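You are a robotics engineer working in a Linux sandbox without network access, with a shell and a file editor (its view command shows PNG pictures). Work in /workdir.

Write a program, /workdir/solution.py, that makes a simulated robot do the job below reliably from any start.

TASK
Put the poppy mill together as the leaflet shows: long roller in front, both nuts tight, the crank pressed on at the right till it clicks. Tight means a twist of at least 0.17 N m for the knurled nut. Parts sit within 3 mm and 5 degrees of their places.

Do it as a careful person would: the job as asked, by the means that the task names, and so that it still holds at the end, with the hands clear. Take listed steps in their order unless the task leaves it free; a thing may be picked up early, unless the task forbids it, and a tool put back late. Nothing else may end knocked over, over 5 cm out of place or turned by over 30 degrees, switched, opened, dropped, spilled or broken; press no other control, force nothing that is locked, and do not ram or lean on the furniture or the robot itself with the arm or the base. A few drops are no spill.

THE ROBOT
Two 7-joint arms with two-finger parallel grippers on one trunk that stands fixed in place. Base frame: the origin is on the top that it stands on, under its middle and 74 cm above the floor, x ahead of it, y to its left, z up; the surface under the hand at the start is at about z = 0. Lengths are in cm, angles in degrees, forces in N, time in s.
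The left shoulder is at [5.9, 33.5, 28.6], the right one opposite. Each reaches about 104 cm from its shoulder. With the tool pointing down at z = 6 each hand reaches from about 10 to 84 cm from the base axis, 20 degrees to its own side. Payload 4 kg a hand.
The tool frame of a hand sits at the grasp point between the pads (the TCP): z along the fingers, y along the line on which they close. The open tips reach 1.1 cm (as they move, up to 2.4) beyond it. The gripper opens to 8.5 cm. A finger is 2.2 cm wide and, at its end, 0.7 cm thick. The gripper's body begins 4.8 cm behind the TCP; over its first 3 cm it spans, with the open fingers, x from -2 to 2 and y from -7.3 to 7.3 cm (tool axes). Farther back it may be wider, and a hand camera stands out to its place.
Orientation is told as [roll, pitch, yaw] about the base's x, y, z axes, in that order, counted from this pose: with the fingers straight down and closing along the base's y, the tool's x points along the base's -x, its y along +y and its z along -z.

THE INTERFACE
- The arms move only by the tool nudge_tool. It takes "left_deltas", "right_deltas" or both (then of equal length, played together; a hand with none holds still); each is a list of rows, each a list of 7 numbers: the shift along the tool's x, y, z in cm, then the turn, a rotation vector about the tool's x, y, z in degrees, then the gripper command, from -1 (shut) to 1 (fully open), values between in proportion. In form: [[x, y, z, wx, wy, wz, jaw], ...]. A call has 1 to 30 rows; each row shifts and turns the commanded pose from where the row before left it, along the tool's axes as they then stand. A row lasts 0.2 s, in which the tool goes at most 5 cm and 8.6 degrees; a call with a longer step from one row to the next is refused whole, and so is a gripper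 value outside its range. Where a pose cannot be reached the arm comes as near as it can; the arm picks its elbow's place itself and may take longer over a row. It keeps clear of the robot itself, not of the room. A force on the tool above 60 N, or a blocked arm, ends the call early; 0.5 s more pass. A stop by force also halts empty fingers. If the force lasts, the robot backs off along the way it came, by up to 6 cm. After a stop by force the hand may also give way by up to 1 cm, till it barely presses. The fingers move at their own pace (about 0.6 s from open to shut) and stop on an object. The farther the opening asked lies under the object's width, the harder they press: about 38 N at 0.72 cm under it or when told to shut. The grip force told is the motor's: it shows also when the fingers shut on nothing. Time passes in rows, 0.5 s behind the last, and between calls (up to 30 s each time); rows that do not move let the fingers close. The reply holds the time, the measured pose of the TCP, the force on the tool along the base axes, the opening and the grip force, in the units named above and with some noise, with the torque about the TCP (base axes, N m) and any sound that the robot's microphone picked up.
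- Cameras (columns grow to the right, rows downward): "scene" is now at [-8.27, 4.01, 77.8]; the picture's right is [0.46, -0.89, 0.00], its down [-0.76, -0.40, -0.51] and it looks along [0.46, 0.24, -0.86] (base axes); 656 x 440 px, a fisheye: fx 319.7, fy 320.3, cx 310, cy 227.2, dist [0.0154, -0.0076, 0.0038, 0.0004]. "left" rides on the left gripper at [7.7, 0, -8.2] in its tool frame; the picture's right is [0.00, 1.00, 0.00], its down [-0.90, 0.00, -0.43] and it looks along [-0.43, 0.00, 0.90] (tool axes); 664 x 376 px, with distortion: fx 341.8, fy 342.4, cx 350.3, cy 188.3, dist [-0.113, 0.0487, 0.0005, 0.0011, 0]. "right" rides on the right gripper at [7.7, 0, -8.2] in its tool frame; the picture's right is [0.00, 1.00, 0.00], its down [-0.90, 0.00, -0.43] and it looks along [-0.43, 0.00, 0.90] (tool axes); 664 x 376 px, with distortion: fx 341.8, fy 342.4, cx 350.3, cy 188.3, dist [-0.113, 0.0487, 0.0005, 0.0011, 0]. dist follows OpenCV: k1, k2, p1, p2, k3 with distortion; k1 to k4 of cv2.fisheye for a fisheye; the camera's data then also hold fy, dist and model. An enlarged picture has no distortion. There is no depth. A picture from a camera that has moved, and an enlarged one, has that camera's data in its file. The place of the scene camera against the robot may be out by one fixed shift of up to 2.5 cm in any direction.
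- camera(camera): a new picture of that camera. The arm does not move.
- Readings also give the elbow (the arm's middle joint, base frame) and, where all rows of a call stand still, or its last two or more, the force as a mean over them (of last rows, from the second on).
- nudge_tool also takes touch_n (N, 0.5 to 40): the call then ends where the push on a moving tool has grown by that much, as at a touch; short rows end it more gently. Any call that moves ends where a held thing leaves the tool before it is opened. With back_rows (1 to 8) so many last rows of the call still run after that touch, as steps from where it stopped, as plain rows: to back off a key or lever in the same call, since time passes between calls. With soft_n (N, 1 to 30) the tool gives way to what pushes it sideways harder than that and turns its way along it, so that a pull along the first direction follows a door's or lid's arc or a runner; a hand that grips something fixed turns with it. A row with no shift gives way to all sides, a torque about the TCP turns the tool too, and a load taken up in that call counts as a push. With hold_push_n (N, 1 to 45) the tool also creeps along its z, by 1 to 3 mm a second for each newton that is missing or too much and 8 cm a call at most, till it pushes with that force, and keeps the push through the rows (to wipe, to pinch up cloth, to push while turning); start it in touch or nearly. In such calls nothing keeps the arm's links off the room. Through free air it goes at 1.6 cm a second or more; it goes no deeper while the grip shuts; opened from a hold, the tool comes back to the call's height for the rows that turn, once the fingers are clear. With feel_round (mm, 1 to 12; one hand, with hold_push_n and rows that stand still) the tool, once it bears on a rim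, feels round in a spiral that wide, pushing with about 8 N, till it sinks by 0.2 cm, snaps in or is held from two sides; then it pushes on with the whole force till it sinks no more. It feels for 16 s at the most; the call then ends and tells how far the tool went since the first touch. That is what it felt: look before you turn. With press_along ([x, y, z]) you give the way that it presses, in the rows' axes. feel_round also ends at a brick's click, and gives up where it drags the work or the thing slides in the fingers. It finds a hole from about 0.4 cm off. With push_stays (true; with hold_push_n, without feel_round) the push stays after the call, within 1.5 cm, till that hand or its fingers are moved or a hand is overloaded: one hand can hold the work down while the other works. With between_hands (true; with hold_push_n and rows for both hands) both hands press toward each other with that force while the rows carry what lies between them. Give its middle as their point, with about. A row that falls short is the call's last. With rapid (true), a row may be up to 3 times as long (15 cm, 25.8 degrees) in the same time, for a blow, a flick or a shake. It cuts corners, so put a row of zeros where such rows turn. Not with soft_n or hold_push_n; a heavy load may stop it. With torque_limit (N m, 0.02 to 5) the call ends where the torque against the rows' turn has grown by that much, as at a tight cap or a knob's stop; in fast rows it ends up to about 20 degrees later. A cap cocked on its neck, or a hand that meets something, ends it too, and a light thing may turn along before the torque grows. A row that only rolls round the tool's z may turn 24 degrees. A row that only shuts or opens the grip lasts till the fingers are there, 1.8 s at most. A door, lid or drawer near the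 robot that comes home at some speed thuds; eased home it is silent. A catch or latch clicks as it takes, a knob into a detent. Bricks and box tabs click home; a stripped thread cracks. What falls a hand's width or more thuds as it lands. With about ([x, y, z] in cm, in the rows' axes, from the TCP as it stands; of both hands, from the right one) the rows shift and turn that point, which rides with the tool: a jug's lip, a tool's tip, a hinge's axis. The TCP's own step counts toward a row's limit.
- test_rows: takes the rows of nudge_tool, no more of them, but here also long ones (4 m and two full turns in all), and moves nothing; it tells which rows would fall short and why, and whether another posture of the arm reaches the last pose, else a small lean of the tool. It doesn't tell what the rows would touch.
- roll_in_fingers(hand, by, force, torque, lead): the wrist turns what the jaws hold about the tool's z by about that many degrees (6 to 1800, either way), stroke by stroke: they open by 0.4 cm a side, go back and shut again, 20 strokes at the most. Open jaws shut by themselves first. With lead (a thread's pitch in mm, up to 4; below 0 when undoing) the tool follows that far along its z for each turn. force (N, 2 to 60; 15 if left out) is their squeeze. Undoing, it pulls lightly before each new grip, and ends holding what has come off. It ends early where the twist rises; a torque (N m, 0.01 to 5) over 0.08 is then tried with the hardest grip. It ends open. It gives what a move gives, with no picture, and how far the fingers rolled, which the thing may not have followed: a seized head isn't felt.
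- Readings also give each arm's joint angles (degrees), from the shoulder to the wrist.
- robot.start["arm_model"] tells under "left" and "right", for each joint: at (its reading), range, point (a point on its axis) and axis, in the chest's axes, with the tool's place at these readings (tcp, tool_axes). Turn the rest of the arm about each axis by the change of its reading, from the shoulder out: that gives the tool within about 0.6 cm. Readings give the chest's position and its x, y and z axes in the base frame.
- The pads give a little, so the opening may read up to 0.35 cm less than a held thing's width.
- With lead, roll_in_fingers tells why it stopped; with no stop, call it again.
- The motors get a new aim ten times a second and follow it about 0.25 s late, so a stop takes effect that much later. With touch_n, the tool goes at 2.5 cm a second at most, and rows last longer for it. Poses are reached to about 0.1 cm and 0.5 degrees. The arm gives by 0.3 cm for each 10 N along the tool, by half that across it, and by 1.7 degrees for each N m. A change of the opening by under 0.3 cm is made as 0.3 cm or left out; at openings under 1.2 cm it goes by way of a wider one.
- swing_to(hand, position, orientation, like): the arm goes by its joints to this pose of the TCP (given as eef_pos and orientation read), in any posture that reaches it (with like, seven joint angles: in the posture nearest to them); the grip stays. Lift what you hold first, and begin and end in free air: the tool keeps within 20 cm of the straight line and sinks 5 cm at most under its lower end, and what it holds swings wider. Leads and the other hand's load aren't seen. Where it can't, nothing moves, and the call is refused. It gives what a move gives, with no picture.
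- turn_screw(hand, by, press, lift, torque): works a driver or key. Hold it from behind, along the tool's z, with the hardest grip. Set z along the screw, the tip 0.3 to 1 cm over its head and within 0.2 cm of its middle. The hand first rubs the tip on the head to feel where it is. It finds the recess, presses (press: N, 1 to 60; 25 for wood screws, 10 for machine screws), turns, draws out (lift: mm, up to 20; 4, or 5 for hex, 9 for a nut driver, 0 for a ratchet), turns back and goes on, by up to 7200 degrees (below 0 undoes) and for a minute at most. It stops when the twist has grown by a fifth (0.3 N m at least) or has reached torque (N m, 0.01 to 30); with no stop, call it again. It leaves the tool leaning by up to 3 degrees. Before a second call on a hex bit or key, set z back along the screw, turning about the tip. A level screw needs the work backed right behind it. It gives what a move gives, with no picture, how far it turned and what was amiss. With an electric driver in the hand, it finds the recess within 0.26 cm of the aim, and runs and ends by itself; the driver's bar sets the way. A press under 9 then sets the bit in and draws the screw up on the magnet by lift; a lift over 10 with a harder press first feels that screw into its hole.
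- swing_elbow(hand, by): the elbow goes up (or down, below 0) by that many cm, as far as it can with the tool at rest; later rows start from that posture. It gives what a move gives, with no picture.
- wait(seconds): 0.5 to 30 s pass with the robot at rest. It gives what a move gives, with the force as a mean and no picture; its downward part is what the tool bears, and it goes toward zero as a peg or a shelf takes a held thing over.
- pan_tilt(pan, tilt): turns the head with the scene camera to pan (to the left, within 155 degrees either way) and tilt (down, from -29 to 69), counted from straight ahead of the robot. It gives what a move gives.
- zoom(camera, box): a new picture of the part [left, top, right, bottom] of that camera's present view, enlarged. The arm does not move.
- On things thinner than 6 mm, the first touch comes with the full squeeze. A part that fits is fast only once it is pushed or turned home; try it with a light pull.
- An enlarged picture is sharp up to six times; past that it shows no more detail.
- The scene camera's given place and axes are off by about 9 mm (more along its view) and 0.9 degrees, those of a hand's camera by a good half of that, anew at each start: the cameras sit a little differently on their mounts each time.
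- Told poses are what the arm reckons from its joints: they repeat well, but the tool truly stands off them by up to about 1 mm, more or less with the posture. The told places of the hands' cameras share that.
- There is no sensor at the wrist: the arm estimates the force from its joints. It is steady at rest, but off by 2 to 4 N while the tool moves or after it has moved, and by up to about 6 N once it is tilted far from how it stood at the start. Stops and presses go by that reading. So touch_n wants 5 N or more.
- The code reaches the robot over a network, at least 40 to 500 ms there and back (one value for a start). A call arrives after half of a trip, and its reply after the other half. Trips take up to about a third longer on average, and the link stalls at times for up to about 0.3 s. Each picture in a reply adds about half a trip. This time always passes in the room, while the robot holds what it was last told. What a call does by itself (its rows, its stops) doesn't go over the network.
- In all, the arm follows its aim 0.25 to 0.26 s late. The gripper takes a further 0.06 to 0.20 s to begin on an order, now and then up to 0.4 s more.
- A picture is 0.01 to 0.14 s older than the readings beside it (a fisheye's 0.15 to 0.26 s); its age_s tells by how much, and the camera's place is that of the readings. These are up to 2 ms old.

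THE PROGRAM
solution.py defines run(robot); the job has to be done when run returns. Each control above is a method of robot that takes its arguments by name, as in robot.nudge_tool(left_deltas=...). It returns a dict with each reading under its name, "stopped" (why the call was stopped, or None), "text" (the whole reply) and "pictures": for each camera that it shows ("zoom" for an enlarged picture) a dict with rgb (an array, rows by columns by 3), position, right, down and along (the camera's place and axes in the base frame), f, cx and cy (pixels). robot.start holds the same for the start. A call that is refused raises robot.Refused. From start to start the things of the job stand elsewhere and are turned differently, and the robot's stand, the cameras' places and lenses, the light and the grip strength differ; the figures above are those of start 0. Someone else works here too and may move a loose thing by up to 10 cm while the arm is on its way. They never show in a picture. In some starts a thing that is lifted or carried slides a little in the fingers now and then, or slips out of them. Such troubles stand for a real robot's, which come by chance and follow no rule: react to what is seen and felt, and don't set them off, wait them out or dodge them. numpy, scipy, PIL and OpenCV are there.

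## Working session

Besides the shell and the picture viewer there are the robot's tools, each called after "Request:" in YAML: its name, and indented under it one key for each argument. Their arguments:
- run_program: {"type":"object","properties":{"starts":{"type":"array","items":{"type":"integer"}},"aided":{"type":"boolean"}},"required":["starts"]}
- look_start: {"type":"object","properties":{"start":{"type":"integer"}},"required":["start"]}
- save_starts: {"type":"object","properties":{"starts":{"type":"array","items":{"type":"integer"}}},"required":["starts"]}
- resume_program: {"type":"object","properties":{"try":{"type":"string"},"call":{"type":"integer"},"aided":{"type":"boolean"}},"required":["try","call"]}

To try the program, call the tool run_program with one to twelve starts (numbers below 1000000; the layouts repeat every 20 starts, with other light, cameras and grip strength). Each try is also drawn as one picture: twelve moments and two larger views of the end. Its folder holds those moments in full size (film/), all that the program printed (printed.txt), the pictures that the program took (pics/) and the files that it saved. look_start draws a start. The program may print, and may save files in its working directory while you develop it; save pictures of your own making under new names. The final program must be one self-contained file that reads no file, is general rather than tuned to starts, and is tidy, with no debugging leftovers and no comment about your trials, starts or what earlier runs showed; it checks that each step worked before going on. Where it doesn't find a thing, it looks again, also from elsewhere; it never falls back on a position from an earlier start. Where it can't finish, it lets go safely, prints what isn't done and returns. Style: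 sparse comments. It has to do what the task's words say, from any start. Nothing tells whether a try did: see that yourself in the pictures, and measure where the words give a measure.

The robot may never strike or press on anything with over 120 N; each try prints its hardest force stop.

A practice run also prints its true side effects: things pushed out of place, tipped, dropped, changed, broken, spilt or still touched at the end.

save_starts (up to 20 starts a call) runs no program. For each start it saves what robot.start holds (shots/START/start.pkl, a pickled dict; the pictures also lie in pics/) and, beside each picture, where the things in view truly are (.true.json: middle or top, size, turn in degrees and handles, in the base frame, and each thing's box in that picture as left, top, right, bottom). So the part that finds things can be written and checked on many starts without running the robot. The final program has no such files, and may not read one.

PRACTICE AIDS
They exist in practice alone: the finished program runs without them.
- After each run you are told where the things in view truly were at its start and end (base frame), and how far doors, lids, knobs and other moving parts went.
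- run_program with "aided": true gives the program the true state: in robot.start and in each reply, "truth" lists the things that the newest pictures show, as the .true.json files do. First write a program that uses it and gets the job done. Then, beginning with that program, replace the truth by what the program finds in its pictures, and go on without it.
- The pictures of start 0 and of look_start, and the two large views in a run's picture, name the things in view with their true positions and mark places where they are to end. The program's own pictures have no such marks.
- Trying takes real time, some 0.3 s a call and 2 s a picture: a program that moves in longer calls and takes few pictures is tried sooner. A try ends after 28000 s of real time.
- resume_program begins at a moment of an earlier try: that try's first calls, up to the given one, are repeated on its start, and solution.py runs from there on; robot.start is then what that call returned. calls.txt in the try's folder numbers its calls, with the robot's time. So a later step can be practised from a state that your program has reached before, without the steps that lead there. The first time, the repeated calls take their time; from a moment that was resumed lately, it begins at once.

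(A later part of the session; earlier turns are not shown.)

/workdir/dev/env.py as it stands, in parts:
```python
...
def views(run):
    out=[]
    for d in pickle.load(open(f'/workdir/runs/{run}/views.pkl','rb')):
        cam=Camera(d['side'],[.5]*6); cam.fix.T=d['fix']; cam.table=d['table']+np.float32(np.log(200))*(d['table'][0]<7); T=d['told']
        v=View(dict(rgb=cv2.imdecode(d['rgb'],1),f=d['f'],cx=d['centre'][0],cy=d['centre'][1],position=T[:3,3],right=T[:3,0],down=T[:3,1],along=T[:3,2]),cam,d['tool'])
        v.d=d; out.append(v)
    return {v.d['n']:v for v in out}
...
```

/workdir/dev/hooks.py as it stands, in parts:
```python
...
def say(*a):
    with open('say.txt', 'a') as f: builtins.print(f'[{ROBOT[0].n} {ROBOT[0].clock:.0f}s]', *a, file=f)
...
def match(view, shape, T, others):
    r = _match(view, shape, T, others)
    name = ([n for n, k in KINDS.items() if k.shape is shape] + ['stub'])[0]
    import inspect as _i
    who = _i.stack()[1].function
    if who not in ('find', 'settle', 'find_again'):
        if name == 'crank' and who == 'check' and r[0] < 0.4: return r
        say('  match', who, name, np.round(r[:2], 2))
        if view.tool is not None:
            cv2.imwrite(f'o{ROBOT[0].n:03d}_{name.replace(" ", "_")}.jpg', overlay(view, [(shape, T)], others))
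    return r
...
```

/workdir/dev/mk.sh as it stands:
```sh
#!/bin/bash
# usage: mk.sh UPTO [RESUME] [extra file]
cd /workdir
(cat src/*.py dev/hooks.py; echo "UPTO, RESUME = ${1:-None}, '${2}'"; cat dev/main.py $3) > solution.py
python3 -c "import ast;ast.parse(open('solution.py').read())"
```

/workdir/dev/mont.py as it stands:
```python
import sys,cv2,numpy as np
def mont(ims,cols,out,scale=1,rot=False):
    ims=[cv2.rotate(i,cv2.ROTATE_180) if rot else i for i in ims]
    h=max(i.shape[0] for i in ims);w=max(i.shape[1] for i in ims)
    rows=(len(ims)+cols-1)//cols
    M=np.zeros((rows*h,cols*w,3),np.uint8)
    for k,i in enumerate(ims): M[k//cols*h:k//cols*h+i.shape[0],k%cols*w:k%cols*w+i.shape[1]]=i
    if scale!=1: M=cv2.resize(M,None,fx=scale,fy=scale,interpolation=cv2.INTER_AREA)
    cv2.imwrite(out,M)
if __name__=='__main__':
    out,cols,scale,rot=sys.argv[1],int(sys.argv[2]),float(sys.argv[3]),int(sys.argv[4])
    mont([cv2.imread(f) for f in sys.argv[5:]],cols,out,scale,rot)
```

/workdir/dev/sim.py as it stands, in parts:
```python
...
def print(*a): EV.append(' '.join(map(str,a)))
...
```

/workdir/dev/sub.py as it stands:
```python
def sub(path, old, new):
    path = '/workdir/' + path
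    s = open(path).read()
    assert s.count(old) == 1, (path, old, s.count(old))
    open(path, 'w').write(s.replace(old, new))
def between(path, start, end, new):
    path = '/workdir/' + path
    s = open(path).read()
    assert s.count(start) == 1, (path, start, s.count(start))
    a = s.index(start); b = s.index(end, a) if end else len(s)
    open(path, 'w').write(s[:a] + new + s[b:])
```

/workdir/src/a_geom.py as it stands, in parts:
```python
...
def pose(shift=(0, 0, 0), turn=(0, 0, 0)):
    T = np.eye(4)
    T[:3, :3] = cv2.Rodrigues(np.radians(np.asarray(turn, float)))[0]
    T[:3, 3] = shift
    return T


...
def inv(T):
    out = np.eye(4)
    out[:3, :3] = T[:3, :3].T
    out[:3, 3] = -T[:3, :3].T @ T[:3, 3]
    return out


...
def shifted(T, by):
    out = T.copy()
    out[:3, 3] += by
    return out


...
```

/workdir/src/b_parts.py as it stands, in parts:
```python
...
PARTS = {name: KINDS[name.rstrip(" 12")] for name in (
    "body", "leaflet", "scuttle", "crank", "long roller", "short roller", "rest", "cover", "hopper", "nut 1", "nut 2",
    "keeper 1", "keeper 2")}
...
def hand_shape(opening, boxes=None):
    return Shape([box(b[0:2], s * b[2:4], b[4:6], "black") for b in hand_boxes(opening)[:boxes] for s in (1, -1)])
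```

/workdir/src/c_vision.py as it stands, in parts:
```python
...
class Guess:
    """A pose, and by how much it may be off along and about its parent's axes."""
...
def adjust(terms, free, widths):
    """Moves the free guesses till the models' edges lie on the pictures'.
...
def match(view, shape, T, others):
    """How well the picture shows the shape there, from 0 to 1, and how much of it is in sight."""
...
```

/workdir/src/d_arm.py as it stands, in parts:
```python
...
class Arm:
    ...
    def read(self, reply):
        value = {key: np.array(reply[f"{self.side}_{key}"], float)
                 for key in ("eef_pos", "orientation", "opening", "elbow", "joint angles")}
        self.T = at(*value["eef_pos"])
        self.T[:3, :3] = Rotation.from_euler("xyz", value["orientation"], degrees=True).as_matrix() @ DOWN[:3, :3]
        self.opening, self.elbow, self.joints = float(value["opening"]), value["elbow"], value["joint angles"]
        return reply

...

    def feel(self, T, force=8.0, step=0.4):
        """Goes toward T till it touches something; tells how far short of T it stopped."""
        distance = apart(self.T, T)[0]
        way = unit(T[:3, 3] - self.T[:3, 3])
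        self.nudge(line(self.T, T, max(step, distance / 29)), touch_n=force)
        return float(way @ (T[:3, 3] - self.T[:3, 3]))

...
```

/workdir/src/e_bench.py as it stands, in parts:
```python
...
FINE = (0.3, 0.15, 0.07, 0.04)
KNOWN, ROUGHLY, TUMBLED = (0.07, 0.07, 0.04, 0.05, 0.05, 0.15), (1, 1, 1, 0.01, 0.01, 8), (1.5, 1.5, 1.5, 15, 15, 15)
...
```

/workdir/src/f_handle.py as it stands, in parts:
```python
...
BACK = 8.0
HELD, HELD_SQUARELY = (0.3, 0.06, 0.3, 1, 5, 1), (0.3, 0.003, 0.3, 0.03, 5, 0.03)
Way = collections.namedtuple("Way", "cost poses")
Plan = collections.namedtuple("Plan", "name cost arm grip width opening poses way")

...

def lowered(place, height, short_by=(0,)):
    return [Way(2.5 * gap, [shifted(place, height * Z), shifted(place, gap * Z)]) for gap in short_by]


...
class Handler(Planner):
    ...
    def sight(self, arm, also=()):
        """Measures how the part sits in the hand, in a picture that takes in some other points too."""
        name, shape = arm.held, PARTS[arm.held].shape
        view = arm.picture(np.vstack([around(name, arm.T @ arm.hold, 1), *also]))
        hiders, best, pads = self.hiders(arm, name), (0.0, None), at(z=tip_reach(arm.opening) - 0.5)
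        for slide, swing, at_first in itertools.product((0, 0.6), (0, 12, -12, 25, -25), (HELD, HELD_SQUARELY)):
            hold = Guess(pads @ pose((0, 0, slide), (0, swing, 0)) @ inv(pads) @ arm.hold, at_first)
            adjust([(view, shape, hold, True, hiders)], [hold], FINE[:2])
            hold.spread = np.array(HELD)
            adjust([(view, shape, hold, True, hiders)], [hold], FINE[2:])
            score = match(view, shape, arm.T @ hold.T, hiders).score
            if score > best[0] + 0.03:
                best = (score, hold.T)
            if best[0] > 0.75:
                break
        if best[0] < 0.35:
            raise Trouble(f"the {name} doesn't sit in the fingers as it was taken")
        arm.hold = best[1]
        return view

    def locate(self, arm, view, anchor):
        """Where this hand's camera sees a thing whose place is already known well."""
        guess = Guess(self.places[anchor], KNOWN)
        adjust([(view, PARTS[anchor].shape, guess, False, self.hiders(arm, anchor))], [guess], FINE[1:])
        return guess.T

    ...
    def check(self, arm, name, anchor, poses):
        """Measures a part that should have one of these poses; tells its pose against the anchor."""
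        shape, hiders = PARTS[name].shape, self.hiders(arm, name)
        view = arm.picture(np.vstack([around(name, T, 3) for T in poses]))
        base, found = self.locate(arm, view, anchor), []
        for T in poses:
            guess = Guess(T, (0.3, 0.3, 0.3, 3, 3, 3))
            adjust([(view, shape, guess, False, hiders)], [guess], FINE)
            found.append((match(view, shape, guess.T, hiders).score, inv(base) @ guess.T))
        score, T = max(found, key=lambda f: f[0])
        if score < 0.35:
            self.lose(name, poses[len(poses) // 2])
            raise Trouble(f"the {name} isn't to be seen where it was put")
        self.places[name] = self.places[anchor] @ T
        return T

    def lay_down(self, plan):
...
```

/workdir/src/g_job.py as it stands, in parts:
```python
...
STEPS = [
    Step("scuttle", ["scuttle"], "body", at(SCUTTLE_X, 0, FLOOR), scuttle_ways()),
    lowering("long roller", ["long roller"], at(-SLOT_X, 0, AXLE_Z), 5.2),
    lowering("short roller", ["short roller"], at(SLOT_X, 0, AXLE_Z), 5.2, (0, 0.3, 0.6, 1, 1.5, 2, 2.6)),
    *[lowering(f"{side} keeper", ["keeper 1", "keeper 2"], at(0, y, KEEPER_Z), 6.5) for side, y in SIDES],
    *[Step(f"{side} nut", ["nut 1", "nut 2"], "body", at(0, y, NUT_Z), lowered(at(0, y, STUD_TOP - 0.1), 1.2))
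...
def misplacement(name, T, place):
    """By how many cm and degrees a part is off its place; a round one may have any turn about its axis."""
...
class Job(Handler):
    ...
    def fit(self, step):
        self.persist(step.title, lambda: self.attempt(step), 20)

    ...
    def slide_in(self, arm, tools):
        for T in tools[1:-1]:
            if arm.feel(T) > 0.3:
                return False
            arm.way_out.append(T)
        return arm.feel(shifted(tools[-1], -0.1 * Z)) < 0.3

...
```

View /workdir/runs/040_start415/o147_scuttle.jpg

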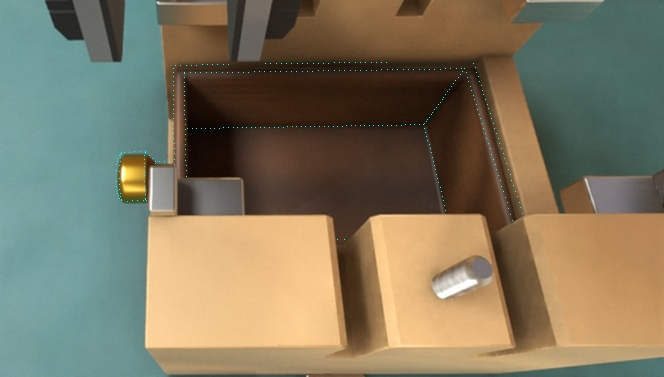

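```bash
cd /workdir; export OMP_NUM_THREADS=1 OPENBLAS_NUM_THREADS=1; cat > dev/m1.py <<'E'
exec(open('/workdir/dev/env.py').read())
import re,sys
FREE=(0.3,0.3,0.3,3,3,3); LEVEL=(0.3,0.3,0.01,0.05,0.05,3)
for d in sorted(glob.glob('/workdir/runs/0[34][089]*'))+sorted(glob.glob('/workdir/runs/03[46]*')):
    run=d.split('/')[-1]
    if int(run[:3])<34: continue
    try: s=open(d+'/say.txt').read(); V=views(run)
    except Exception as e: continue
    for n,name in re.findall(r'\[(\d+) \d+s\] CHECK (scuttle)',s):
        v=V[int(n)]; P=v.d['places']; shape=PARTS[name].shape
        hiders=[(PARTS[k].shape,T) for k,T in P.items() if k!=name]+[(hand_shape(round(v.d['opening'],1),6),v.tool)]
        g=Guess(P['body'],KNOWN); adjust([(v,PARTS['body'].shape,g,False,[(PARTS[k].shape,T) for k,T in P.items() if k!='body']+hiders[-1:])],[g],FINE[1:]); base=g.T
        place=STEPS[0].place; out=[]
        for first,T0 in ((FREE,P['body']),(LEVEL,P['body']),(LEVEL,base)):
            g=Guess(T0@place,first); adjust([(v,shape,g,False,hiders)],[g],FINE[:2]); g.spread=np.array(FREE); adjust([(v,shape,g,False,hiders)],[g],FINE[2:])
            out.append(np.r_[match(v,shape,g.T,hiders).score,misplacement(name,inv(base)@g.T,place)])
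        print(run,n,*out)
E
python3 dev/m1.py
```

```text
038_start400 74 [0.74 0.15 0.77] [0.74 0.15 0.75] [0.74 0.15 0.76]
038_start401 75 [0.75 0.12 0.71] [0.75 0.12 0.72] [0.75 0.12 0.71]
038_start402 73 [0.79 0.12 0.87] [0.78 0.13 1.  ] [0.78 0.12 0.96]
038_start403 93 [0.7  0.14 0.79] [0.73 0.17 0.19] [0.73 0.17 0.18]
038_start404 69 [0.63 0.08 1.89] [0.7  0.09 0.47] [0.7  0.09 0.44]
038_start405 81 [0.79 0.1  0.7 ] [0.79 0.1  0.67] [0.79 0.1  0.67]
038_start406 110 [0.65 0.2  3.56] [0.76 0.04 0.46] [0.76 0.04 0.57]
039_start408 103 [0.77 0.1  0.15] [0.77 0.11 0.25] [0.77 0.11 0.26]
039_start409 109 [0.78 0.15 0.8 ] [0.78 0.14 0.64] [0.78 0.14 0.63]
039_start410 71 [0.7  0.09 1.08] [0.71 0.04 0.52] [0.71 0.05 0.53]
039_start411 71 [0.64 0.2  3.26] [0.72 0.09 0.23] [0.71 0.09 0.23]
039_start412 71 [0.73 0.15 0.54] [0.72 0.14 0.49] [0.72 0.14 0.5 ]
039_start413 76 [0.74 0.14 0.38] [0.74 0.14 0.37] [0.74 0.14 0.38]
039_start414 74 [0.74 0.12 0.73] [0.76 0.12 0.22] [0.76 0.11 0.22]
040_start415 147 [0.6  0.32 3.91] [0.68 0.14 0.43] [0.7  0.14 0.26]
040_start415 150 [0.64 0.41 2.73] [0.76 0.08 1.77] [0.76 0.13 1.91]
040_start416 70 [0.76 0.11 0.47] [0.77 0.11 0.45] [0.77 0.11 0.44]
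040_start417 90 [0.68 0.22 3.31] [0.75 0.11 0.6 ] [0.74 0.11 0.59]
040_start418 102 [0.75 0.16 0.27] [0.72 0.17 0.28] [0.72 0.17 0.28]
040_start419 76 [0.82 0.19 0.6 ] [0.83 0.18 0.65] [0.83 0.18 0.64]
040_start507 78 [0.66 0.27 3.6 ] [0.63 0.2  2.98] [0.6  0.13 1.67]
040_start513 78 [0.6  0.07 1.54] [0.68 0.11 0.15] [0.68 0.11 0.14]
034_start307 78 [0.54 0.19 2.44] [0.6  0.18 0.75] [0.58 0.16 1.24]
034_start308 132 [0.57 0.14 3.14] [0.7  0.11 0.59] [0.7  0.11 0.6 ]
034_start309 75 [0.71 0.08 0.65] [0.7  0.08 0.64] [0.7  0.08 0.63]
034_start310 71 [0.65 0.24 3.49] [0.72 0.05 0.44] [0.72 0.05 0.42]
034_start311 69 [0.79 0.14 0.47] [0.8  0.14 0.39] [0.79 0.14 0.4 ]
034_start312 71 [0.74 0.1  0.73] [0.76 0.08 0.54] [0.76 0.08 0.54]
034_start313 77 [0.61 0.09 1.67] [0.68 0.09 0.41] [0.68 0.08 0.39]
036_start314 75 [0.8  0.05 0.5 ] [0.79 0.04 0.52] [0.79 0.04 0.52]
036_start315 75 [0.6  0.17 1.99] [0.74 0.11 0.7 ] [0.74 0.1  0.7 ]
036_start316 70 [0.63 0.27 3.12] [0.76 0.08 0.39] [0.77 0.08 0.41]
036_start317 96 [0.58 0.2  3.46] [0.69 0.1  0.56] [0.68 0.1  0.53]
036_start318 117 [0.68 0.23 3.47] [0.78 0.08 0.08] [0.78 0.08 0.08]
036_start319 77 [0.65 0.3  3.31] [0.79 0.14 0.73] [0.79 0.14 0.73]
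036_start319 80 [0.69 0.3  2.05] [0.75 0.21 1.6 ] [0.76 0.12 2.75]
036_start319 104 [0.78 0.13 0.67] [0.78 0.13 0.66] [0.78 0.13 0.67]
036_start407 80 [0.74 0.19 1.07] [0.74 0.18 1.05] [0.73 0.18 1.04]
```

```bash
cd /workdir; for n in 66 67 68 75 76 84 85; do awk -v n=$n '$0 ~ "^--- "n" " {p=1; print; next} /^--- / {p=0} p' runs/040_start415/log.txt | grep -E "^---|right_(eef|ft|moment|joint|orient)|stopped|heard" | cut -c1-260; done
```

```text
--- 67 nudge_tool {}
right_eef_pos: [10.74, 0.12, 11.43]
right_orientation: [-0.1, 0.1, -90.3]
right_ft_force: [-0.1, 1.1, -1.1]
right_moment: [-0.25, 0.18, -0.03]
right_joint angles: [35.7, 40.1, -67.8, 121.8, 48.8, 52.3, -42.8]
--- 68 nudge_tool {'touch_n': 8.0}
right_eef_pos: [19.79, 0.28, 11.38]
right_orientation: [-0.2, 0.6, -90.3]
right_ft_force: [-1.2, -1.5, 0.9]
right_moment: [-0.08, 0.02, 0.01]
right_joint angles: [22.2, 43.7, -69.0, 117.7, 51.1, 55.6, -28.9]
stopped in row 25 (right hand): the force on the tool changed by as much as was asked; the commanded pose now lies on the row's line, as far along as the tool got
--- 75 nudge_tool {'touch_n': 8.0}
right_eef_pos: [21.88, 0.24, 11.42]
right_orientation: [0.0, 0.4, -90.0]
right_ft_force: [1.4, -2.7, -2.0]
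right_moment: [-0.19, 0.31, 0.0]
right_joint angles: [20.3, 44.1, -68.1, 116.1, 50.8, 56.3, -24.9]
stopped in row 29 (right hand): the force on the tool changed by as much as was asked; the commanded pose now lies on the row's line, as far along as the tool got
--- 76 nudge_tool {'touch_n': 8.0}
right_eef_pos: [21.92, 0.26, 10.03]
right_orientation: [0.0, 0.5, -90.0]
right_ft_force: [0.0, -4.7, -1.5]
right_moment: [0.1, 0.18, -0.09]
right_joint angles: [21.4, 45.1, -66.0, 117.0, 52.6, 54.4, -26.2]
stopped in row 6 (right hand): the force on the tool changed by as much as was asked; the commanded pose now lies on the row's line, as far along as the tool got
--- 84 nudge_tool {'touch_n': 8.0}
right_eef_pos: [22.18, 0.26, 11.36]
right_orientation: [-0.2, 0.2, -90.0]
right_ft_force: [-6.4, -2.9, 0.6]
right_moment: [-0.47, -0.47, -0.02]
right_joint angles: [20.2, 44.1, -67.4, 115.6, 50.2, 56.3, -23.7]
--- 85 nudge_tool {'touch_n': 8.0}
right_eef_pos: [22.4, 0.28, 10.71]
right_orientation: [-0.1, 0.3, -90.2]
right_ft_force: [-1.6, -2.9, -0.3]
right_moment: [-0.18, -0.14, -0.12]
right_joint angles: [20.6, 44.5, -66.3, 116.0, 51.1, 55.2, -24.2]
stopped in row 4 (right hand): the force on the tool changed by as much as was asked; the commanded pose now lies on the row's line, as far along as the tool got
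```

View /workdir/runs/040_start415/o065_scuttle.jpg

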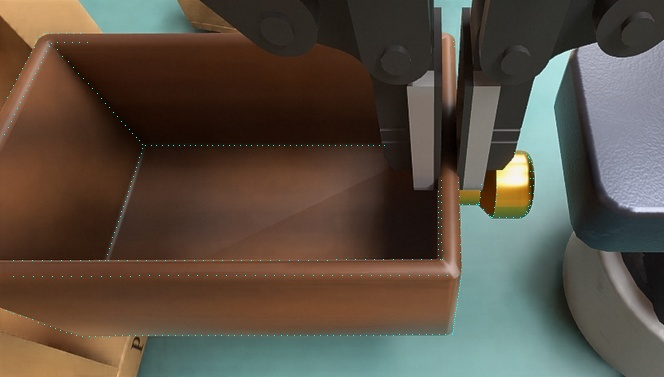

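```bash
cd /workdir; python3 - <<'E'
exec(open('dev/sub.py').read())
sub('src/g_job.py', '''            if arm.feel(T) > 0.3:
                return False
            arm.way_out.append(T)
        return arm.feel(shifted(tools[-1], -0.1 * Z)) < 0.3''', '''            if arm.feel(T, 12) > 0.3:
                return False
            arm.way_out.append(T)
        return arm.feel(shifted(tools[-1], -0.1 * Z), 12) < 0.3''')
sub('src/d_arm.py', 'def feel(self, T, force=8.0, step=0.4):', 'def feel(self, T, force, step=0.4):')
sub('src/f_handle.py', '''HELD, HELD_SQUARELY = (0.3, 0.06, 0.3, 1, 5, 1), (0.3, 0.003, 0.3, 0.03, 5, 0.03)
''', '''HELD, HELD_SQUARELY = (0.3, 0.06, 0.3, 1, 5, 1), (0.3, 0.003, 0.3, 0.03, 5, 0.03)
PUT, PUT_LEVEL = (0.3, 0.3, 0.3, 3, 3, 3), (0.3, 0.3, 0.01, 0.05, 0.05, 3)
''')
sub('src/f_handle.py', '''def lowered(place, height, short_by=(0,)):''', '''def measure(view, shape, T, held, hiders, at_first, spread):
    """Fits a shape closely, with one leeway at first and then another; tells the score and the pose."""
    guess = Guess(T, at_first)
    adjust([(view, shape, guess, held, hiders)], [guess], FINE[:2])
    guess.spread = np.array(spread)
    adjust([(view, shape, guess, held, hiders)], [guess], FINE[2:])
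    return match(view, shape, view.tool @ guess.T if held else guess.T, hiders).score, guess.T


def lowered(place, height, short_by=(0,)):''')
sub('src/f_handle.py', '''            hold = Guess(pads @ pose((0, 0, slide), (0, swing, 0)) @ inv(pads) @ arm.hold, at_first)
            adjust([(view, shape, hold, True, hiders)], [hold], FINE[:2])
            hold.spread = np.array(HELD)
            adjust([(view, shape, hold, True, hiders)], [hold], FINE[2:])
            score = match(view, shape, arm.T @ hold.T, hiders).score
            if score > best[0] + 0.03:
                best = (score, hold.T)
''', '''            start = pads @ pose((0, 0, slide), (0, swing, 0)) @ inv(pads) @ arm.hold
            score, hold = measure(view, shape, start, True, hiders, at_first, HELD)
            if score > best[0] + 0.03:
                best = (score, hold)
''')
sub('src/f_handle.py', '''        base, found = self.locate(arm, view, anchor), []
        for T in poses:
            guess = Guess(T, (0.3, 0.3, 0.3, 3, 3, 3))
            adjust([(view, shape, guess, False, hiders)], [guess], FINE)
            found.append((match(view, shape, guess.T, hiders).score, inv(base) @ guess.T))
        score, T = max(found, key=lambda f: f[0])
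''', '''        fits = (measure(view, shape, T, False, hiders, at_first, PUT) for T in poses for at_first in (PUT, PUT_LEVEL))
        score, T = max(fits, key=lambda fit: fit[0])
''')
sub('src/f_handle.py', '''        self.places[name] = self.places[anchor] @ T
        return T
''', '''        found = inv(self.locate(arm, view, anchor)) @ T
        self.places[name] = self.places[anchor] @ found
        return found
''')
sub('dev/hooks.py', "if name == 'crank' and who == 'check' and r[0] < 0.4: return r", "if name == 'crank' and who == 'measure' and r[0] < 0.5: return r")
E
grep -n "\.feel(" src/*.py; dev/mk.sh None
```

```text
src/f_handle.py:228:        if arm.feel(T, 10) > 0.25:
src/f_handle.py:308:        arm.feel(shifted(down, -0.2 * Z), 6)
src/g_job.py:83:                        arm.feel(shifted(arm.T, -arm.T[2, 3] * Z), 6)
src/g_job.py:165:            if arm.feel(T, 12) > 0.3:
src/g_job.py:168:        return arm.feel(shifted(tools[-1], -0.1 * Z), 12) < 0.3
src/g_job.py:174:        aimed, short = tools[-1] @ arm.hold, arm.feel(shifted(tools[-1], -0.6 * Z), 6, 0.1)
src/g_job.py:178:                short = arm.feel(shifted(tools[-1], -0.6 * Z), 6, 0.1)
src/g_job.py:207:        if arm.feel(shifted(tools[-1], 0.3 * way), 8, 0.1) > 1.1:
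src/g_job.py:227:        if 0.2 < arm.feel(shifted(T, 0.6 * way), 8, 0.1) < 2.3:
```

Request:
run_program:
  starts: [500,501,502,503,504,505,515]

```text
start 500: the program ran to its end; ended at 1061 s after 394 calls; force stops 0; side effects: none; picture: runs/041_start500/film.png
truly, at the start (base frame, cm): meal scuttle middle [21.8, 5.5, 2.5], turned -119.0 degrees; long roller middle [22.6, -11.0, 2.8], turned 31.0 degrees; short roller middle [15.7, -13.5, 2.8], turned 31.0 degrees; axle keeper middle [39.7, 40.9, 1.6], turned 65.0 degrees; axle keeper middle [30.0, 18.5, 1.6], turned 6.0 degrees; seed hopper middle [60.6, 8.2, 4.3], turned 101.0 degrees; hopper cover middle [35.5, -21.4, 1.8], turned -171.0 degrees; knurled nut middle [41.7, 20.8, 0.8], turned -78.0 degrees; knurled nut middle [43.4, 27.5, 0.8], turned 173.0 degrees; mill crank middle [24.9, -29.5, 1.1], turned -75.0 degrees; roller rest middle [18.9, -11.6, 1.6], turned -59.0 degrees
truly, at the end (base frame, cm): meal scuttle middle [38.3, 0.0, 3.7], turned -90.0 degrees; long roller middle [37.9, -1.3, 9.6], turned -180.0 degrees; short roller middle [41.6, -0.1, 9.6], turned -180.0 degrees; axle keeper middle [39.8, -5.7, 11.8], turned 90.0 degrees; axle keeper middle [39.9, 5.7, 11.8], turned 90.0 degrees; seed hopper middle [39.8, 0.0, 15.9], turned 90.0 degrees; hopper cover middle [39.9, 0.1, 21.2], turned -90.0 degrees; knurled nut middle [39.8, 5.7, 14.2], turned -94.0 degrees; knurled nut middle [39.8, -5.7, 14.2], turned 129.0 degrees; mill crank middle [37.9, -10.2, 6.3], turned 179.0 degrees
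[128] left keeper: the fingers didn't close on the keeper 1
[284] PRESS True 19 [-1.  0. -0.] went 0.13
[304] caught hopper
[311] caught hopper
[318] caught hopper
[325] caught hopper
[332] caught hopper
[339] caught hopper
[340] hopper: the hopper doesn't go home
[340] LAY hopper [48. 30.] [0]
[394] The poppy mill is put together.

start 501: the program ran to its end; ended at 877 s after 329 calls; force stops 0; side effects: none; picture: runs/041_start501/film.png
truly, at the start (base frame, cm): meal scuttle middle [19.9, 7.7, 2.5], turned -93.0 degrees; long roller middle [23.6, -25.0, 2.8], turned -34.0 degrees; short roller middle [18.4, -19.8, 2.8], turned -34.0 degrees; axle keeper middle [19.2, -3.9, 1.6], turned -144.0 degrees; axle keeper middle [35.3, 17.9, 1.6], turned 17.0 degrees; seed hopper middle [47.7, 14.7, 4.3], turned -142.0 degrees; hopper cover middle [39.6, -23.4, 1.8], turned 20.0 degrees; knurled nut middle [29.5, 25.3, 0.8], turned 92.0 degrees; knurled nut middle [46.3, 29.4, 0.8], turned -122.0 degrees; mill crank middle [16.7, -41.9, 1.1], turned -123.0 degrees; roller rest middle [21.4, -21.8, 1.6], turned -124.0 degrees
truly, at the end (base frame, cm): meal scuttle middle [38.3, -4.9, 3.7], turned -90.0 degrees; long roller middle [37.9, -6.3, 9.6], turned 180.0 degrees; short roller middle [41.6, -5.1, 9.6], turned 0.0 degrees; axle keeper middle [39.9, -10.8, 11.8], turned -90.0 degrees; axle keeper middle [39.7, 0.7, 11.8], turned 90.0 degrees; seed hopper middle [39.9, -5.0, 15.9], turned -90.0 degrees; hopper cover middle [40.0, -5.0, 21.2], turned 90.0 degrees; knurled nut middle [39.8, 0.7, 14.2], turned 60.0 degrees; knurled nut middle [39.8, -10.7, 14.2], turned 177.0 degrees; mill crank middle [37.9, -15.2, 6.3], turned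 178.0 degrees
[241] LAY crank [ 41. -42.] [0]
[272] PRESS True 24 [-1.  0. -0.] went 0.21
[294] caught hopper
[329] The poppy mill is put together.

start 502: the program ran to its end; ended at 906 s after 330 calls; force stops 0; side effects: none; picture: runs/041_start502/film.png
truly, at the start (base frame, cm): meal scuttle middle [52.5, 17.2, 2.5], turned -13.0 degrees; long roller middle [42.2, -23.6, 2.8], turned -14.0 degrees; short roller middle [35.5, -20.5, 2.8], turned -14.0 degrees; axle keeper middle [27.4, 4.1, 1.6], turned -153.0 degrees; axle keeper middle [39.6, 18.1, 1.6], turned -115.0 degrees; seed hopper middle [57.7, -0.2, 4.3], turned -59.0 degrees; hopper cover middle [42.3, -39.2, 1.8], turned 88.0 degrees; knurled nut middle [35.5, 5.7, 0.8], turned -95.0 degrees; knurled nut middle [32.3, 21.5, 0.8], turned -176.0 degrees; mill crank middle [21.6, -28.1, 2.9], turned -164.0 degrees; roller rest middle [39.1, -21.4, 1.6], turned -104.0 degrees; leaflet middle [64.2, -41.6, 13.3], turned -93.0 degrees
truly, at the end (base frame, cm): meal scuttle middle [38.3, -5.0, 3.7], turned -90.0 degrees; long roller middle [37.9, -6.3, 9.6], turned 0.0 degrees; short roller middle [41.6, -5.0, 9.6], turned 0.0 degrees; axle keeper middle [39.7, 0.8, 11.8], turned -90.0 degrees; axle keeper middle [39.9, -10.7, 11.8], turned -90.0 degrees; seed hopper middle [39.8, -5.0, 15.9], turned -90.0 degrees; hopper cover middle [39.8, -5.0, 21.2], turned 90.0 degrees; knurled nut middle [39.8, -10.7, 14.2], turned -34.0 degrees; knurled nut middle [39.8, 0.7, 14.2], turned 167.0 degrees; mill crank middle [36.0, -15.2, 6.9], turned -180.0 degrees
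[206] LAY nut 1 [48. 24.] [0]
[276] PRESS True 19 [0.5 0.  0.9] went 0.19
[298] caught hopper
[330] The poppy mill is put together.

start 503: the program ran to its end; ended at 951 s after 335 calls; force stops 0; side effects: none; picture: runs/041_start503/film.png
truly, at the start (base frame, cm): meal scuttle middle [18.9, -5.6, 2.5], turned -53.0 degrees; long roller middle [34.8, -23.6, 2.8], turned 8.0 degrees; short roller middle [27.5, -23.2, 2.8], turned 8.0 degrees; axle keeper middle [12.1, 6.9, 1.6], turned 78.0 degrees; axle keeper middle [34.2, 18.4, 1.6], turned 27.0 degrees; seed hopper middle [61.2, 0.8, 4.3], turned 79.0 degrees; hopper cover middle [48.0, -30.3, 1.8], turned 100.0 degrees; knurled nut middle [47.7, 13.4, 0.8], turned -140.0 degrees; knurled nut middle [32.7, 29.0, 0.8], turned 40.0 degrees; mill crank middle [36.0, -43.5, 2.9], turned -164.0 degrees; leaflet middle [66.6, -32.1, 13.3], turned -91.0 degrees; roller rest middle [31.1, -22.7, 1.6], turned -82.0 degrees
truly, at the end (base frame, cm): meal scuttle middle [38.3, -5.0, 3.7], turned -90.0 degrees; long roller middle [38.0, -6.3, 9.6], turned -180.0 degrees; short roller middle [41.6, -4.9, 9.6], turned 0.0 degrees; axle keeper middle [39.7, -10.6, 11.8], turned 90.0 degrees; axle keeper middle [39.8, 0.8, 11.8], turned 90.0 degrees; seed hopper middle [39.8, -5.0, 15.9], turned 90.0 degrees; hopper cover middle [39.8, -4.9, 21.2], turned 90.0 degrees; knurled nut middle [39.8, 0.7, 14.2], turned -155.0 degrees; knurled nut middle [39.8, -10.7, 14.2], turned 5.0 degrees; mill crank middle [37.9, -15.2, 6.3], turned 180.0 degrees
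[255] PRESS True 19 [ 0.2 -0.   1. ] went 0.16
[278] caught hopper
[297] cover: the fingers didn't close on the cover
[335] The poppy mill is put together.

start 504: the program ran to its end; ended at 898 s after 304 calls; force stops 0; side effects: none; picture: runs/041_start504/film.png
truly, at the start (base frame, cm): meal scuttle middle [27.1, 11.9, 2.5], turned 172.0 degrees; long roller middle [44.2, -33.3, 2.8], turned -8.0 degrees; short roller middle [37.3, -30.9, 2.8], turned -8.0 degrees; axle keeper middle [49.0, 15.0, 1.6], turned -113.0 degrees; axle keeper middle [10.3, 9.4, 1.6], turned 53.0 degrees; seed hopper middle [58.0, -2.4, 4.3], turned -161.0 degrees; hopper cover middle [18.0, -8.0, 1.8], turned 154.0 degrees; knurled nut middle [42.4, 8.5, 0.8], turned -64.0 degrees; knurled nut middle [29.9, 30.9, 0.8], turned -33.0 degrees; mill crank middle [20.6, -33.3, 2.9], turned 154.0 degrees; leaflet middle [64.8, -33.2, 13.3], turned -91.0 degrees; roller rest middle [40.9, -31.4, 1.6], turned -98.0 degrees
truly, at the end (base frame, cm): meal scuttle middle [38.3, -9.9, 3.7], turned -90.0 degrees; long roller middle [38.0, -11.3, 9.6], turned 0.0 degrees; short roller middle [41.7, -9.9, 9.6], turned -180.0 degrees; axle keeper middle [39.8, -4.2, 11.8], turned -90.0 degrees; axle keeper middle [39.8, -15.7, 11.8], turned -90.0 degrees; seed hopper middle [39.8, -9.9, 15.9], turned -90.0 degrees; hopper cover middle [39.9, -10.0, 21.2], turned 91.0 degrees; knurled nut middle [39.8, -4.3, 14.2], turned -71.0 degrees; knurled nut middle [39.8, -15.7, 14.2], turned -80.0 degrees; mill crank middle [37.9, -20.2, 6.3], turned 179.0 degrees
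[253] PRESS True 19 [0.5 0.  0.9] went 0.14
[304] The poppy mill is put together.

start 505: the program ran to its end; ended at 1013 s after 337 calls; force stops 0; side effects: none; picture: runs/041_start505/film.png
truly, at the start (base frame, cm): meal scuttle middle [17.1, 17.6, 2.5], turned -153.0 degrees; long roller middle [17.1, -21.4, 2.8], turned -24.0 degrees; short roller middle [11.1, -17.2, 2.8], turned -24.0 degrees; axle keeper middle [17.2, 4.8, 1.6], turned -118.0 degrees; axle keeper middle [45.9, 31.7, 1.6], turned -124.0 degrees; seed hopper middle [51.8, 0.3, 4.3], turned -151.0 degrees; hopper cover middle [36.4, -27.4, 1.8], turned 109.0 degrees; knurled nut middle [32.4, 21.0, 0.8], turned 55.0 degrees; knurled nut middle [37.7, 20.4, 0.8], turned -114.0 degrees; mill crank middle [22.8, -36.4, 1.1], turned 0.0 degrees; leaflet middle [60.7, -35.0, 13.3], turned -90.0 degrees; roller rest middle [14.5, -18.7, 1.6], turned -114.0 degrees
truly, at the end (base frame, cm): meal scuttle middle [33.3, -4.9, 3.7], turned -90.0 degrees; long roller middle [32.9, -6.3, 9.6], turned 0.0 degrees; short roller middle [36.6, -4.9, 9.6], turned -180.0 degrees; axle keeper middle [34.8, 0.7, 11.8], turned -90.0 degrees; axle keeper middle [34.8, -10.7, 11.8], turned -90.0 degrees; seed hopper middle [34.8, -5.0, 15.9], turned -90.0 degrees; hopper cover middle [34.9, -5.1, 21.2], turned 90.0 degrees; knurled nut middle [34.8, -10.7, 14.2], turned 21.0 degrees; knurled nut middle [34.8, 0.7, 14.2], turned -148.0 degrees; mill crank middle [32.9, -15.2, 6.3], turned 1.0 degrees
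[247] LAY crank [44. 23.] [0]
[277] PRESS False 24 [-1.  0. -0.] went 0.02
[288] PRESS True 26 [-1.  0. -0.] went 0.16
[337] The poppy mill is put together.

start 515: the program ran to its end; ended at 1045 s after 355 calls; force stops 0; side effects: none; picture: runs/041_start515/film.png
truly, at the start (base frame, cm): meal scuttle middle [16.0, 5.2, 2.5], turned 155.0 degrees; long roller middle [21.5, -23.0, 2.8], turned -13.0 degrees; short roller middle [14.8, -20.0, 2.8], turned -13.0 degrees; axle keeper middle [29.4, 33.1, 1.6], turned -170.0 degrees; axle keeper middle [16.4, 32.9, 1.6], turned 100.0 degrees; seed hopper middle [16.8, 23.6, 4.3], turned 81.0 degrees; hopper cover middle [36.7, -29.4, 1.8], turned -77.0 degrees; knurled nut middle [26.4, 18.3, 0.8], turned 179.0 degrees; knurled nut middle [34.8, 31.2, 0.8], turned 47.0 degrees; mill crank middle [16.6, -36.3, 2.9], turned 178.0 degrees; leaflet middle [56.4, -26.6, 13.3], turned -92.0 degrees; roller rest middle [18.3, -20.8, 1.6], turned -103.0 degrees
truly, at the end (base frame, cm): meal scuttle middle [28.3, 0.1, 3.7], turned -90.0 degrees; long roller middle [27.9, -1.3, 9.6], turned 0.0 degrees; short roller middle [31.7, 0.1, 9.6], turned 180.0 degrees; axle keeper middle [29.8, 5.8, 11.8], turned 90.0 degrees; axle keeper middle [29.8, -5.7, 11.8], turned -90.0 degrees; seed hopper middle [10.9, 3.6, 3.9], turned 93.0 degrees; hopper cover middle [36.7, -29.4, 1.8], turned -77.0 degrees; knurled nut middle [29.8, 5.7, 14.2], turned 160.0 degrees; knurled nut middle [29.8, -5.7, 14.2], turned -12.0 degrees; mill crank middle [27.9, -10.2, 6.3], turned 179.0 degrees; roller rest middle [18.3, -20.8, 1.6], turned -102.0 degrees
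[152] LAY hopper [12. 14.] [0]
[171] LAY keeper 1 [48. 26.] [0]
[303] PRESS True 24 [ 0.7 -0.   0.7] went 0.15
[319] hopper: the hopper slipped out of the fingers
[351] LAY hopper [50. 42.] [1]
[352] hopper: the left arm finds no clear way
[352] LAY hopper [52. 28.] [1]
[352] hopper: the left arm finds no clear way
[352] LAY hopper [44. 38.] [1]
[352] hopper: the left arm finds no clear way
[352] LAY hopper [44. 26.] [1]
[352] hopper: the left arm finds no clear way
[352] LAY hopper [42. 50.] [1]
[352] hopper: the left arm finds no clear way
[352] LAY hopper [48. 54.] [1]
[352] hopper: the left arm finds no clear way
[352] LAY hopper [52. 26.] [1]
[352] hopper: the left arm finds no clear way
[352] LAY hopper [40. 32.] [1]
[352] hopper: the left arm finds no clear way
[352] LAY hopper [52. 38.] [1]
[352] hopper: the left arm finds no clear way
[352] LAY hopper [50. 52.] [1]
[352] hopper: the left arm finds no clear way
[352] LAY hopper [40. 28.] [1]
[352] hopper: the left arm finds no clear way
[352] LAY hopper [44. 26.] [1]
[352] hopper: the left arm finds no clear way
[352] LAY hopper [42. 50.] [1]
[352] hopper: the left arm finds no clear way
[352] LAY hopper [50. 42.] [1]
[352] hopper: the left arm finds no clear way
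[352] LAY hopper [52. 28.] [1]
[352] hopper: the left arm finds no clear way
[352] LAY hopper [32. 28.] [1]
[352] hopper: the left arm finds no clear way
[352] LAY hopper [44. 38.] [1]
[352] hopper: the left arm finds no clear way
[352] LAY hopper [48. 54.] [1]
[352] hopper: the left arm finds no clear way
[352] LAY hopper [40. 30.] [1]
[352] hopper: the left arm finds no clear way
[352] Stopped: Trouble('no success with the hopper')
[352] LAY hopper [52. 38.] [1]
[352] last moves: the left arm finds no clear way
[352] LAY hopper [40. 32.] [1]
[352] last moves: the left arm finds no clear way
[352] LAY hopper [42. 50.] [1]
[352] last moves: the left arm finds no clear way
[352] LAY hopper [50. 52.] [1]
[352] last moves: the left arm finds no clear way
[355] Not fitted: hopper, cover.
```

```bash
cd /workdir; sed -n '/STEP hopper/,$p' runs/041_start515/say.txt | cut -c1-230 | head -60; echo; sed -n '/STEP hopper/,/STEP cover/p' runs/041_start500/say.txt | cut -c1-200 | grep -v "match\|travel"
```

```text
[307 920s] ==== STEP hopper
[307 920s] choose hopper right w 7.8 open 8.5 pick [12.04 14.05  7.51] tilt 0 roll 262 play 35 put [29.86  0.03 19.12] tilt 0 roll 234 play 47 0.0s
[311 928s]   travel right True [12.06 14.07 15.51] err [-0.03 -0.05  0.01  0.01  0.04 -0.11] elbow off 5 [72, 33, -17] 0.1s
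[312 928s]   match inspect hopper [0.83 1.  ]
[312 928s]   inspect hopper [12.02 14.04 -0.03 -0.05  0.1   0.21] moved [0.03 0.07]
[315 933s]   feel short -0.02 err [-0.02 -0.    0.02 -0.05  0.   -0.09] F [0.0, -3.9, 0.6]
[316 935s]   jaws 0.0 7.77 F [0.2, -3.6, 0.5]
[319 938s]    > nudge_tool stopped in row 5 (right hand): the held thing left the tool; the commanded pose is now the measured one None
[319 938s] PRINT hopper: the hopper slipped out of the fingers
[320 939s]   jaws 0.0 0.0 F [-0.6, -4.7, 0.7]
[321 941s] FIND AGAIN
[323 948s]   travel right True [ 32.87 -59.86  41.05] err [-0.1  -0.07  0.27  0.2  -0.4  -0.18] elbow off 3 [-16, 10, 36] 0.1s
[324 952s]   straighten right [-16.    9.5  36.5  79.   -6.   93.2 -75.6] [-48.4   9.2  -3.8  78.    0.3  92.8 -82.8]
[331 952s]   find scene hopper 0.81 [10.86  7.82  3.88 89.94  3.92  3.92]
[333 962s]   travel right True [15.63  3.62 20.98] err [ 0.09 -0.04 -0.01 -0.    0.2   0.1 ] elbow off 11 [37, 24, -52] 0.1s
[336 966s]   travel right True [10.08  7.86 20.98] err [ 0.04 -0.   -0.1   0.1   0.1  -0.3 ] elbow off 22 [39, 42, -76] 0.0s
[339 971s]   travel right True [ 8.13  0.5  20.98] err [ 0.09 -0.04 -0.07 -0.1   0.2   0.3 ] elbow off 38 [35, 61, -108] 0.0s
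[340 971s]   looks 3 at [11.23  3.61  3.88]
[340 971s]   cand hopper False [376.34   0.77   0.77] [10.83  7.87  3.84 89.94  3.96  3.96] 8.0s
[340 971s]   cand hopper False [82.45  0.43  0.75] [  11.43   -0.64    3.85    7.32 -123.79 -123.79] 8.0s
[340 971s]   cand hopper False [26.16  0.38  0.77] [ 12.91   3.67   8.37 179.92   5.23  -0.  ] 8.0s
[340 971s] choose hopper NONE {} 0.2s
[340 971s] MAKE WAY hopper
[340 971s] choose hopper NONE {} 0.2s
[340 971s] choose hopper NONE {} 0.1s
[340 971s] choose hopper left w 0.38 open 2.58 pick [15.87  8.12  7.99] tilt 15 roll 322 play 18 put [49.6  31.72 10.98] tilt 75 roll 174 play 38 0.2s
[340 971s] choose hopper left w 0.38 open 2.58 pick [15.87  8.12  7.99] tilt 15 roll 322 play 18 put [46.52 43.75 10.98] tilt 75 roll 190 play 18 0.6s
[342 988s]   travel right True [ 32.87 -59.86  41.05] err [-0.11 -0.1  -0.04 -0.    0.3   0.  ] elbow off 22 [-95, 36, -98] 0.1s
[343 993s]   straighten right [-94.9  35.7 -97.7  76.   36.7 105.7  72.1] [-45.8   9.1  -0.3  77.5  -0.2  93.5 110.4]
[345 998s]   travel left True [17.93  8.3  15.72] err [-0.07  0.23  0.47 -0.63  0.   -0.25] elbow off 11 [11, 23, -50] 0.1s
[346 998s]   match inspect hopper [0.79 0.99]
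[346 998s]   inspect hopper [10.86  7.81  3.79 90.12  4.16  3.84] moved [0.08 0.28]
[349 1002s]   feel short 0.08 err [-0.08 -0.07 -0.07  0.12 -0.09 -0.06] F [-0.5, -1.6, 3.4]
[350 1004s]   jaws 0.0 0.52 F [-0.5, -1.8, 3.0]
[351 1006s] PRINT LAY hopper [50. 42.] [1]
[352 1009s]   raise elbow left [ 18.3  28.  -46.5 128.8   9.8  37.8 104.4] [ 29.8  23.5 -30.2 129.2  -3.1  37.3 118.8]
[352 1009s]   travel left False [46.52 43.75 13.98] err [  7.08 -46.09  -7.21 -21.92  86.43 -32.34] elbow off 7 [30, 24, -30] 4.1s
[352 1009s] PRINT hopper: the left arm finds no clear way
[352 1009s] choose hopper NONE {} 0.1s
[352 1009s] choose hopper left w 0.49 open 0.49 pick [15.78  8.09 10.94] tilt 15 roll 318 play 21 put [49.6  31.72 10.98] tilt 75 roll 174 play 38 0.2s
[352 1009s] PRINT LAY hopper [52. 28.] [1]
[352 1009s]   travel left False [49.6  31.72 13.98] err [  3.68 -40.94   4.66 -37.93  78.25 -60.7 ] elbow off 7 [30, 24, -30] 2.2s
[352 1009s] PRINT hopper: the left arm finds no clear way
[352 1009s] choose hopper NONE {} 0.1s
[352 1009s] choose hopper left w 0.49 open 0.49 pick [15.78  8.09 10.94] tilt 15 roll 318 play 21 put [43.76 33.85 10.98] tilt 75 roll 193 play 27 0.2s
[352 1009s] PRINT LAY hopper [44. 38.] [1]
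[352 1009s]   travel left False [43.76 33.85 13.98] err [  8.47  28.08 -24.4   44.24  73.29  81.72] elbow off 7 [30, 24, -30] 1.9s
[352 1009s] PRINT hopper: the left arm finds no clear way
[352 1009s] choose hopper NONE {} 0.1s
[352 1009s] choose hopper left w 0.49 open 0.49 pick [15.78  8.09 10.94] tilt 15 roll 318 play 21 put [43.76 21.85 10.98] tilt 75 roll 199 play 15 0.2s
[352 1009s] PRINT LAY hopper [44. 26.] [1]
[352 1009s]   travel left False [43.76 21.85 13.98] err [  5.36  28.08 -12.81  44.24  73.29  81.72] elbow off 7 [30, 24, -30] 1.7s
[352 1009s] PRINT hopper: the left arm finds no clear way
[352 1009s] choose hopper NONE {} 0.1s
[352 1009s] choose hopper left w 0.49 open 0.49 pick [15.78  8.09 10.94] tilt 15 roll 318 play 21 put [41.76 45.85 10.98] tilt 75 roll 183 play 36 0.2s
[352 1009s] PRINT LAY hopper [42. 50.] [1]
[352 1009s]   travel left False [41.76 45.85 13.98] err [ 11.66  26.08 -35.97  44.24  73.29  81.72] elbow off 7 [30, 24, -30] 2.3s
[352 1009s] PRINT hopper: the left arm finds no clear way
[352 1009s] choose hopper NONE {} 0.1s
[352 1009s] choose hopper left w 0.49 open 0.49 pick [15.78  8.09 10.94] tilt 15 roll 318 play 21 put [44.52 55.75 10.98] tilt 75 roll 170 play 37 0.2s

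[288 892s] ==== STEP hopper
[288 892s] choose hopper left w 7.8 open 8.5 pick [60.58  8.13  7.55] tilt 0 roll 145 play 47 put [39.82 -0.   19.12] tilt 0 roll 136 play 52 0.7s
[291 899s]   inspect hopper [60.65  8.16 -0.02  0.02  0.11 11.2 ] moved [0.07 0.75]
[294 904s]   feel short -0.06 err [-0.06 -0.01  0.06 -0.03 -0.19 -0.1 ] F [2.9, -0.9, 0.8]
[295 906s]   jaws 0.0 7.76 F [3.0, -1.6, 0.8]
[301 914s]   sight hold [0.   0.01 0.02] [-0.07  0.03  0.04]
[301 914s]   anchor [ 0.03  0.01 -0.02 -0.    0.    0.01]
[304 920s]   feel short 0.52 err [ 0.07  0.02 -0.52 -0.27  0.43  0.27] F [0.9, -3.0, 9.3]
[304 920s] PRINT caught hopper
[308 923s]   sight hold [ 0.42 -0.02 -0.04] [0.11 3.85 0.  ]
[308 923s]   anchor [ 0.03 -0.02 -0.01  0.    0.   -0.01]
[311 929s]   feel short 0.64 err [ 0.08  0.   -0.65 -0.17  0.68 -0.15] F [3.0, -0.6, -0.6]
[311 929s] PRINT caught hopper
[315 932s]   sight hold [ 0.37 -0.01 -0.08] [ 0.08  3.49 -0.08]
[315 932s]   anchor [ 0.04 -0.01 -0.01  0.    0.01 -0.01]
[318 938s]   feel short 0.51 err [-0.16  0.12 -0.49 -0.05  0.48  0.17] F [1.8, 0.0, 4.0]
[318 938s] PRINT caught hopper
[322 942s]   sight hold [ 0.36  0.   -0.1 ] [-0.05  3.56 -0.09]
[322 942s]   anchor [ 0.02 -0.02 -0.02  0.    0.   -0.01]
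[325 948s]   feel short 0.76 err [-0.08 -0.03 -0.76  0.    0.54  0.07] F [1.8, 0.1, 1.7]
[325 948s] PRINT caught hopper
[329 951s]   sight hold [ 0.19  0.01 -0.04] [-0.1   1.73  0.06]
[329 951s]   anchor [ 0.02 -0.   -0.02  0.    0.01  0.  ]
[332 958s]   feel short 0.66 err [-0.22  0.03 -0.63  0.35 -0.03 -0.15] F [2.2, -0.4, 0.1]
[332 958s] PRINT caught hopper
[336 961s]   sight hold [-0.01 -0.01 -0.  ] [ 0.04 -0.11 -0.  ]
[336 961s]   anchor [ 0.01 -0.01 -0.02  0.    0.   -0.  ]
[339 967s]   feel short 0.67 err [-0.16 -0.03 -0.65 -0.37 -0.04  0.52] F [1.4, -0.4, 0.3]
[339 967s] PRINT caught hopper
[340 969s] PRINT hopper: the hopper doesn't go home
[340 969s] choose hopper left w 7.76 open 7.76 pick [40.1  -0.23 23.51] tilt 12 roll 143 play 33 put [48.15 30.25  7.44] tilt 13 roll 134 play 39 0.1s
[340 969s] PRINT LAY hopper [48. 30.] [0]
[345 976s]   sight hold [-0.02  0.01 -0.  ] [-0.12 -0.12  0.01]
[347 980s]   feel short 0.14 err [ 0.    0.12 -0.15 -0.08 -0.06  0.13] F [1.3, -0.8, 2.1]
[348 982s]   jaws 8.5 8.51 F [1.4, 0.0, 1.0]
[350 984s]   inspect hopper [48.19 29.95 -0.08 -0.22  0.15 59.85] moved [0.07 0.17]
[350 984s] choose hopper left w 7.8 open 8.5 pick [48.19 29.98  7.49] tilt 0 roll 297 play 29 put [39.82 -0.   19.12] tilt 0 roll 316 play 24 0.0s
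[353 991s]   inspect hopper [48.18 30.03 -0.03  0.09 -0.15 59.82] moved [0.1  0.41]
[356 996s]   feel short 0.08 err [ 0.03 -0.03 -0.07  0.2  -0.03  0.22] F [3.4, -3.3, 2.6]
[357 998s]   jaws 0.0 7.76 F [2.3, -3.1, 3.1]
[363 1006s]   sight hold [0.   0.03 0.11] [-0.19 -0.16 -0.14]
[363 1006s]   anchor [ 0.02  0.01 -0.01 -0.    0.   -0.01]
[366 1011s]   feel short 0.12 err [-0.01  0.01 -0.12  0.01  0.04  0.17] F [2.5, -0.8, 0.1]
[367 1012s]   jaws 8.5 8.51 F [3.3, -0.5, 1.5]
[369 1014s]   anchor [ 0.06  0.02 -0.02 -0.    0.01 -0.01]
[369 1014s] CHECK hopper [-0.02  0.02 11.58  0.14 -0.12 -0.16]
[369 1014s] ==== STEP cover
```

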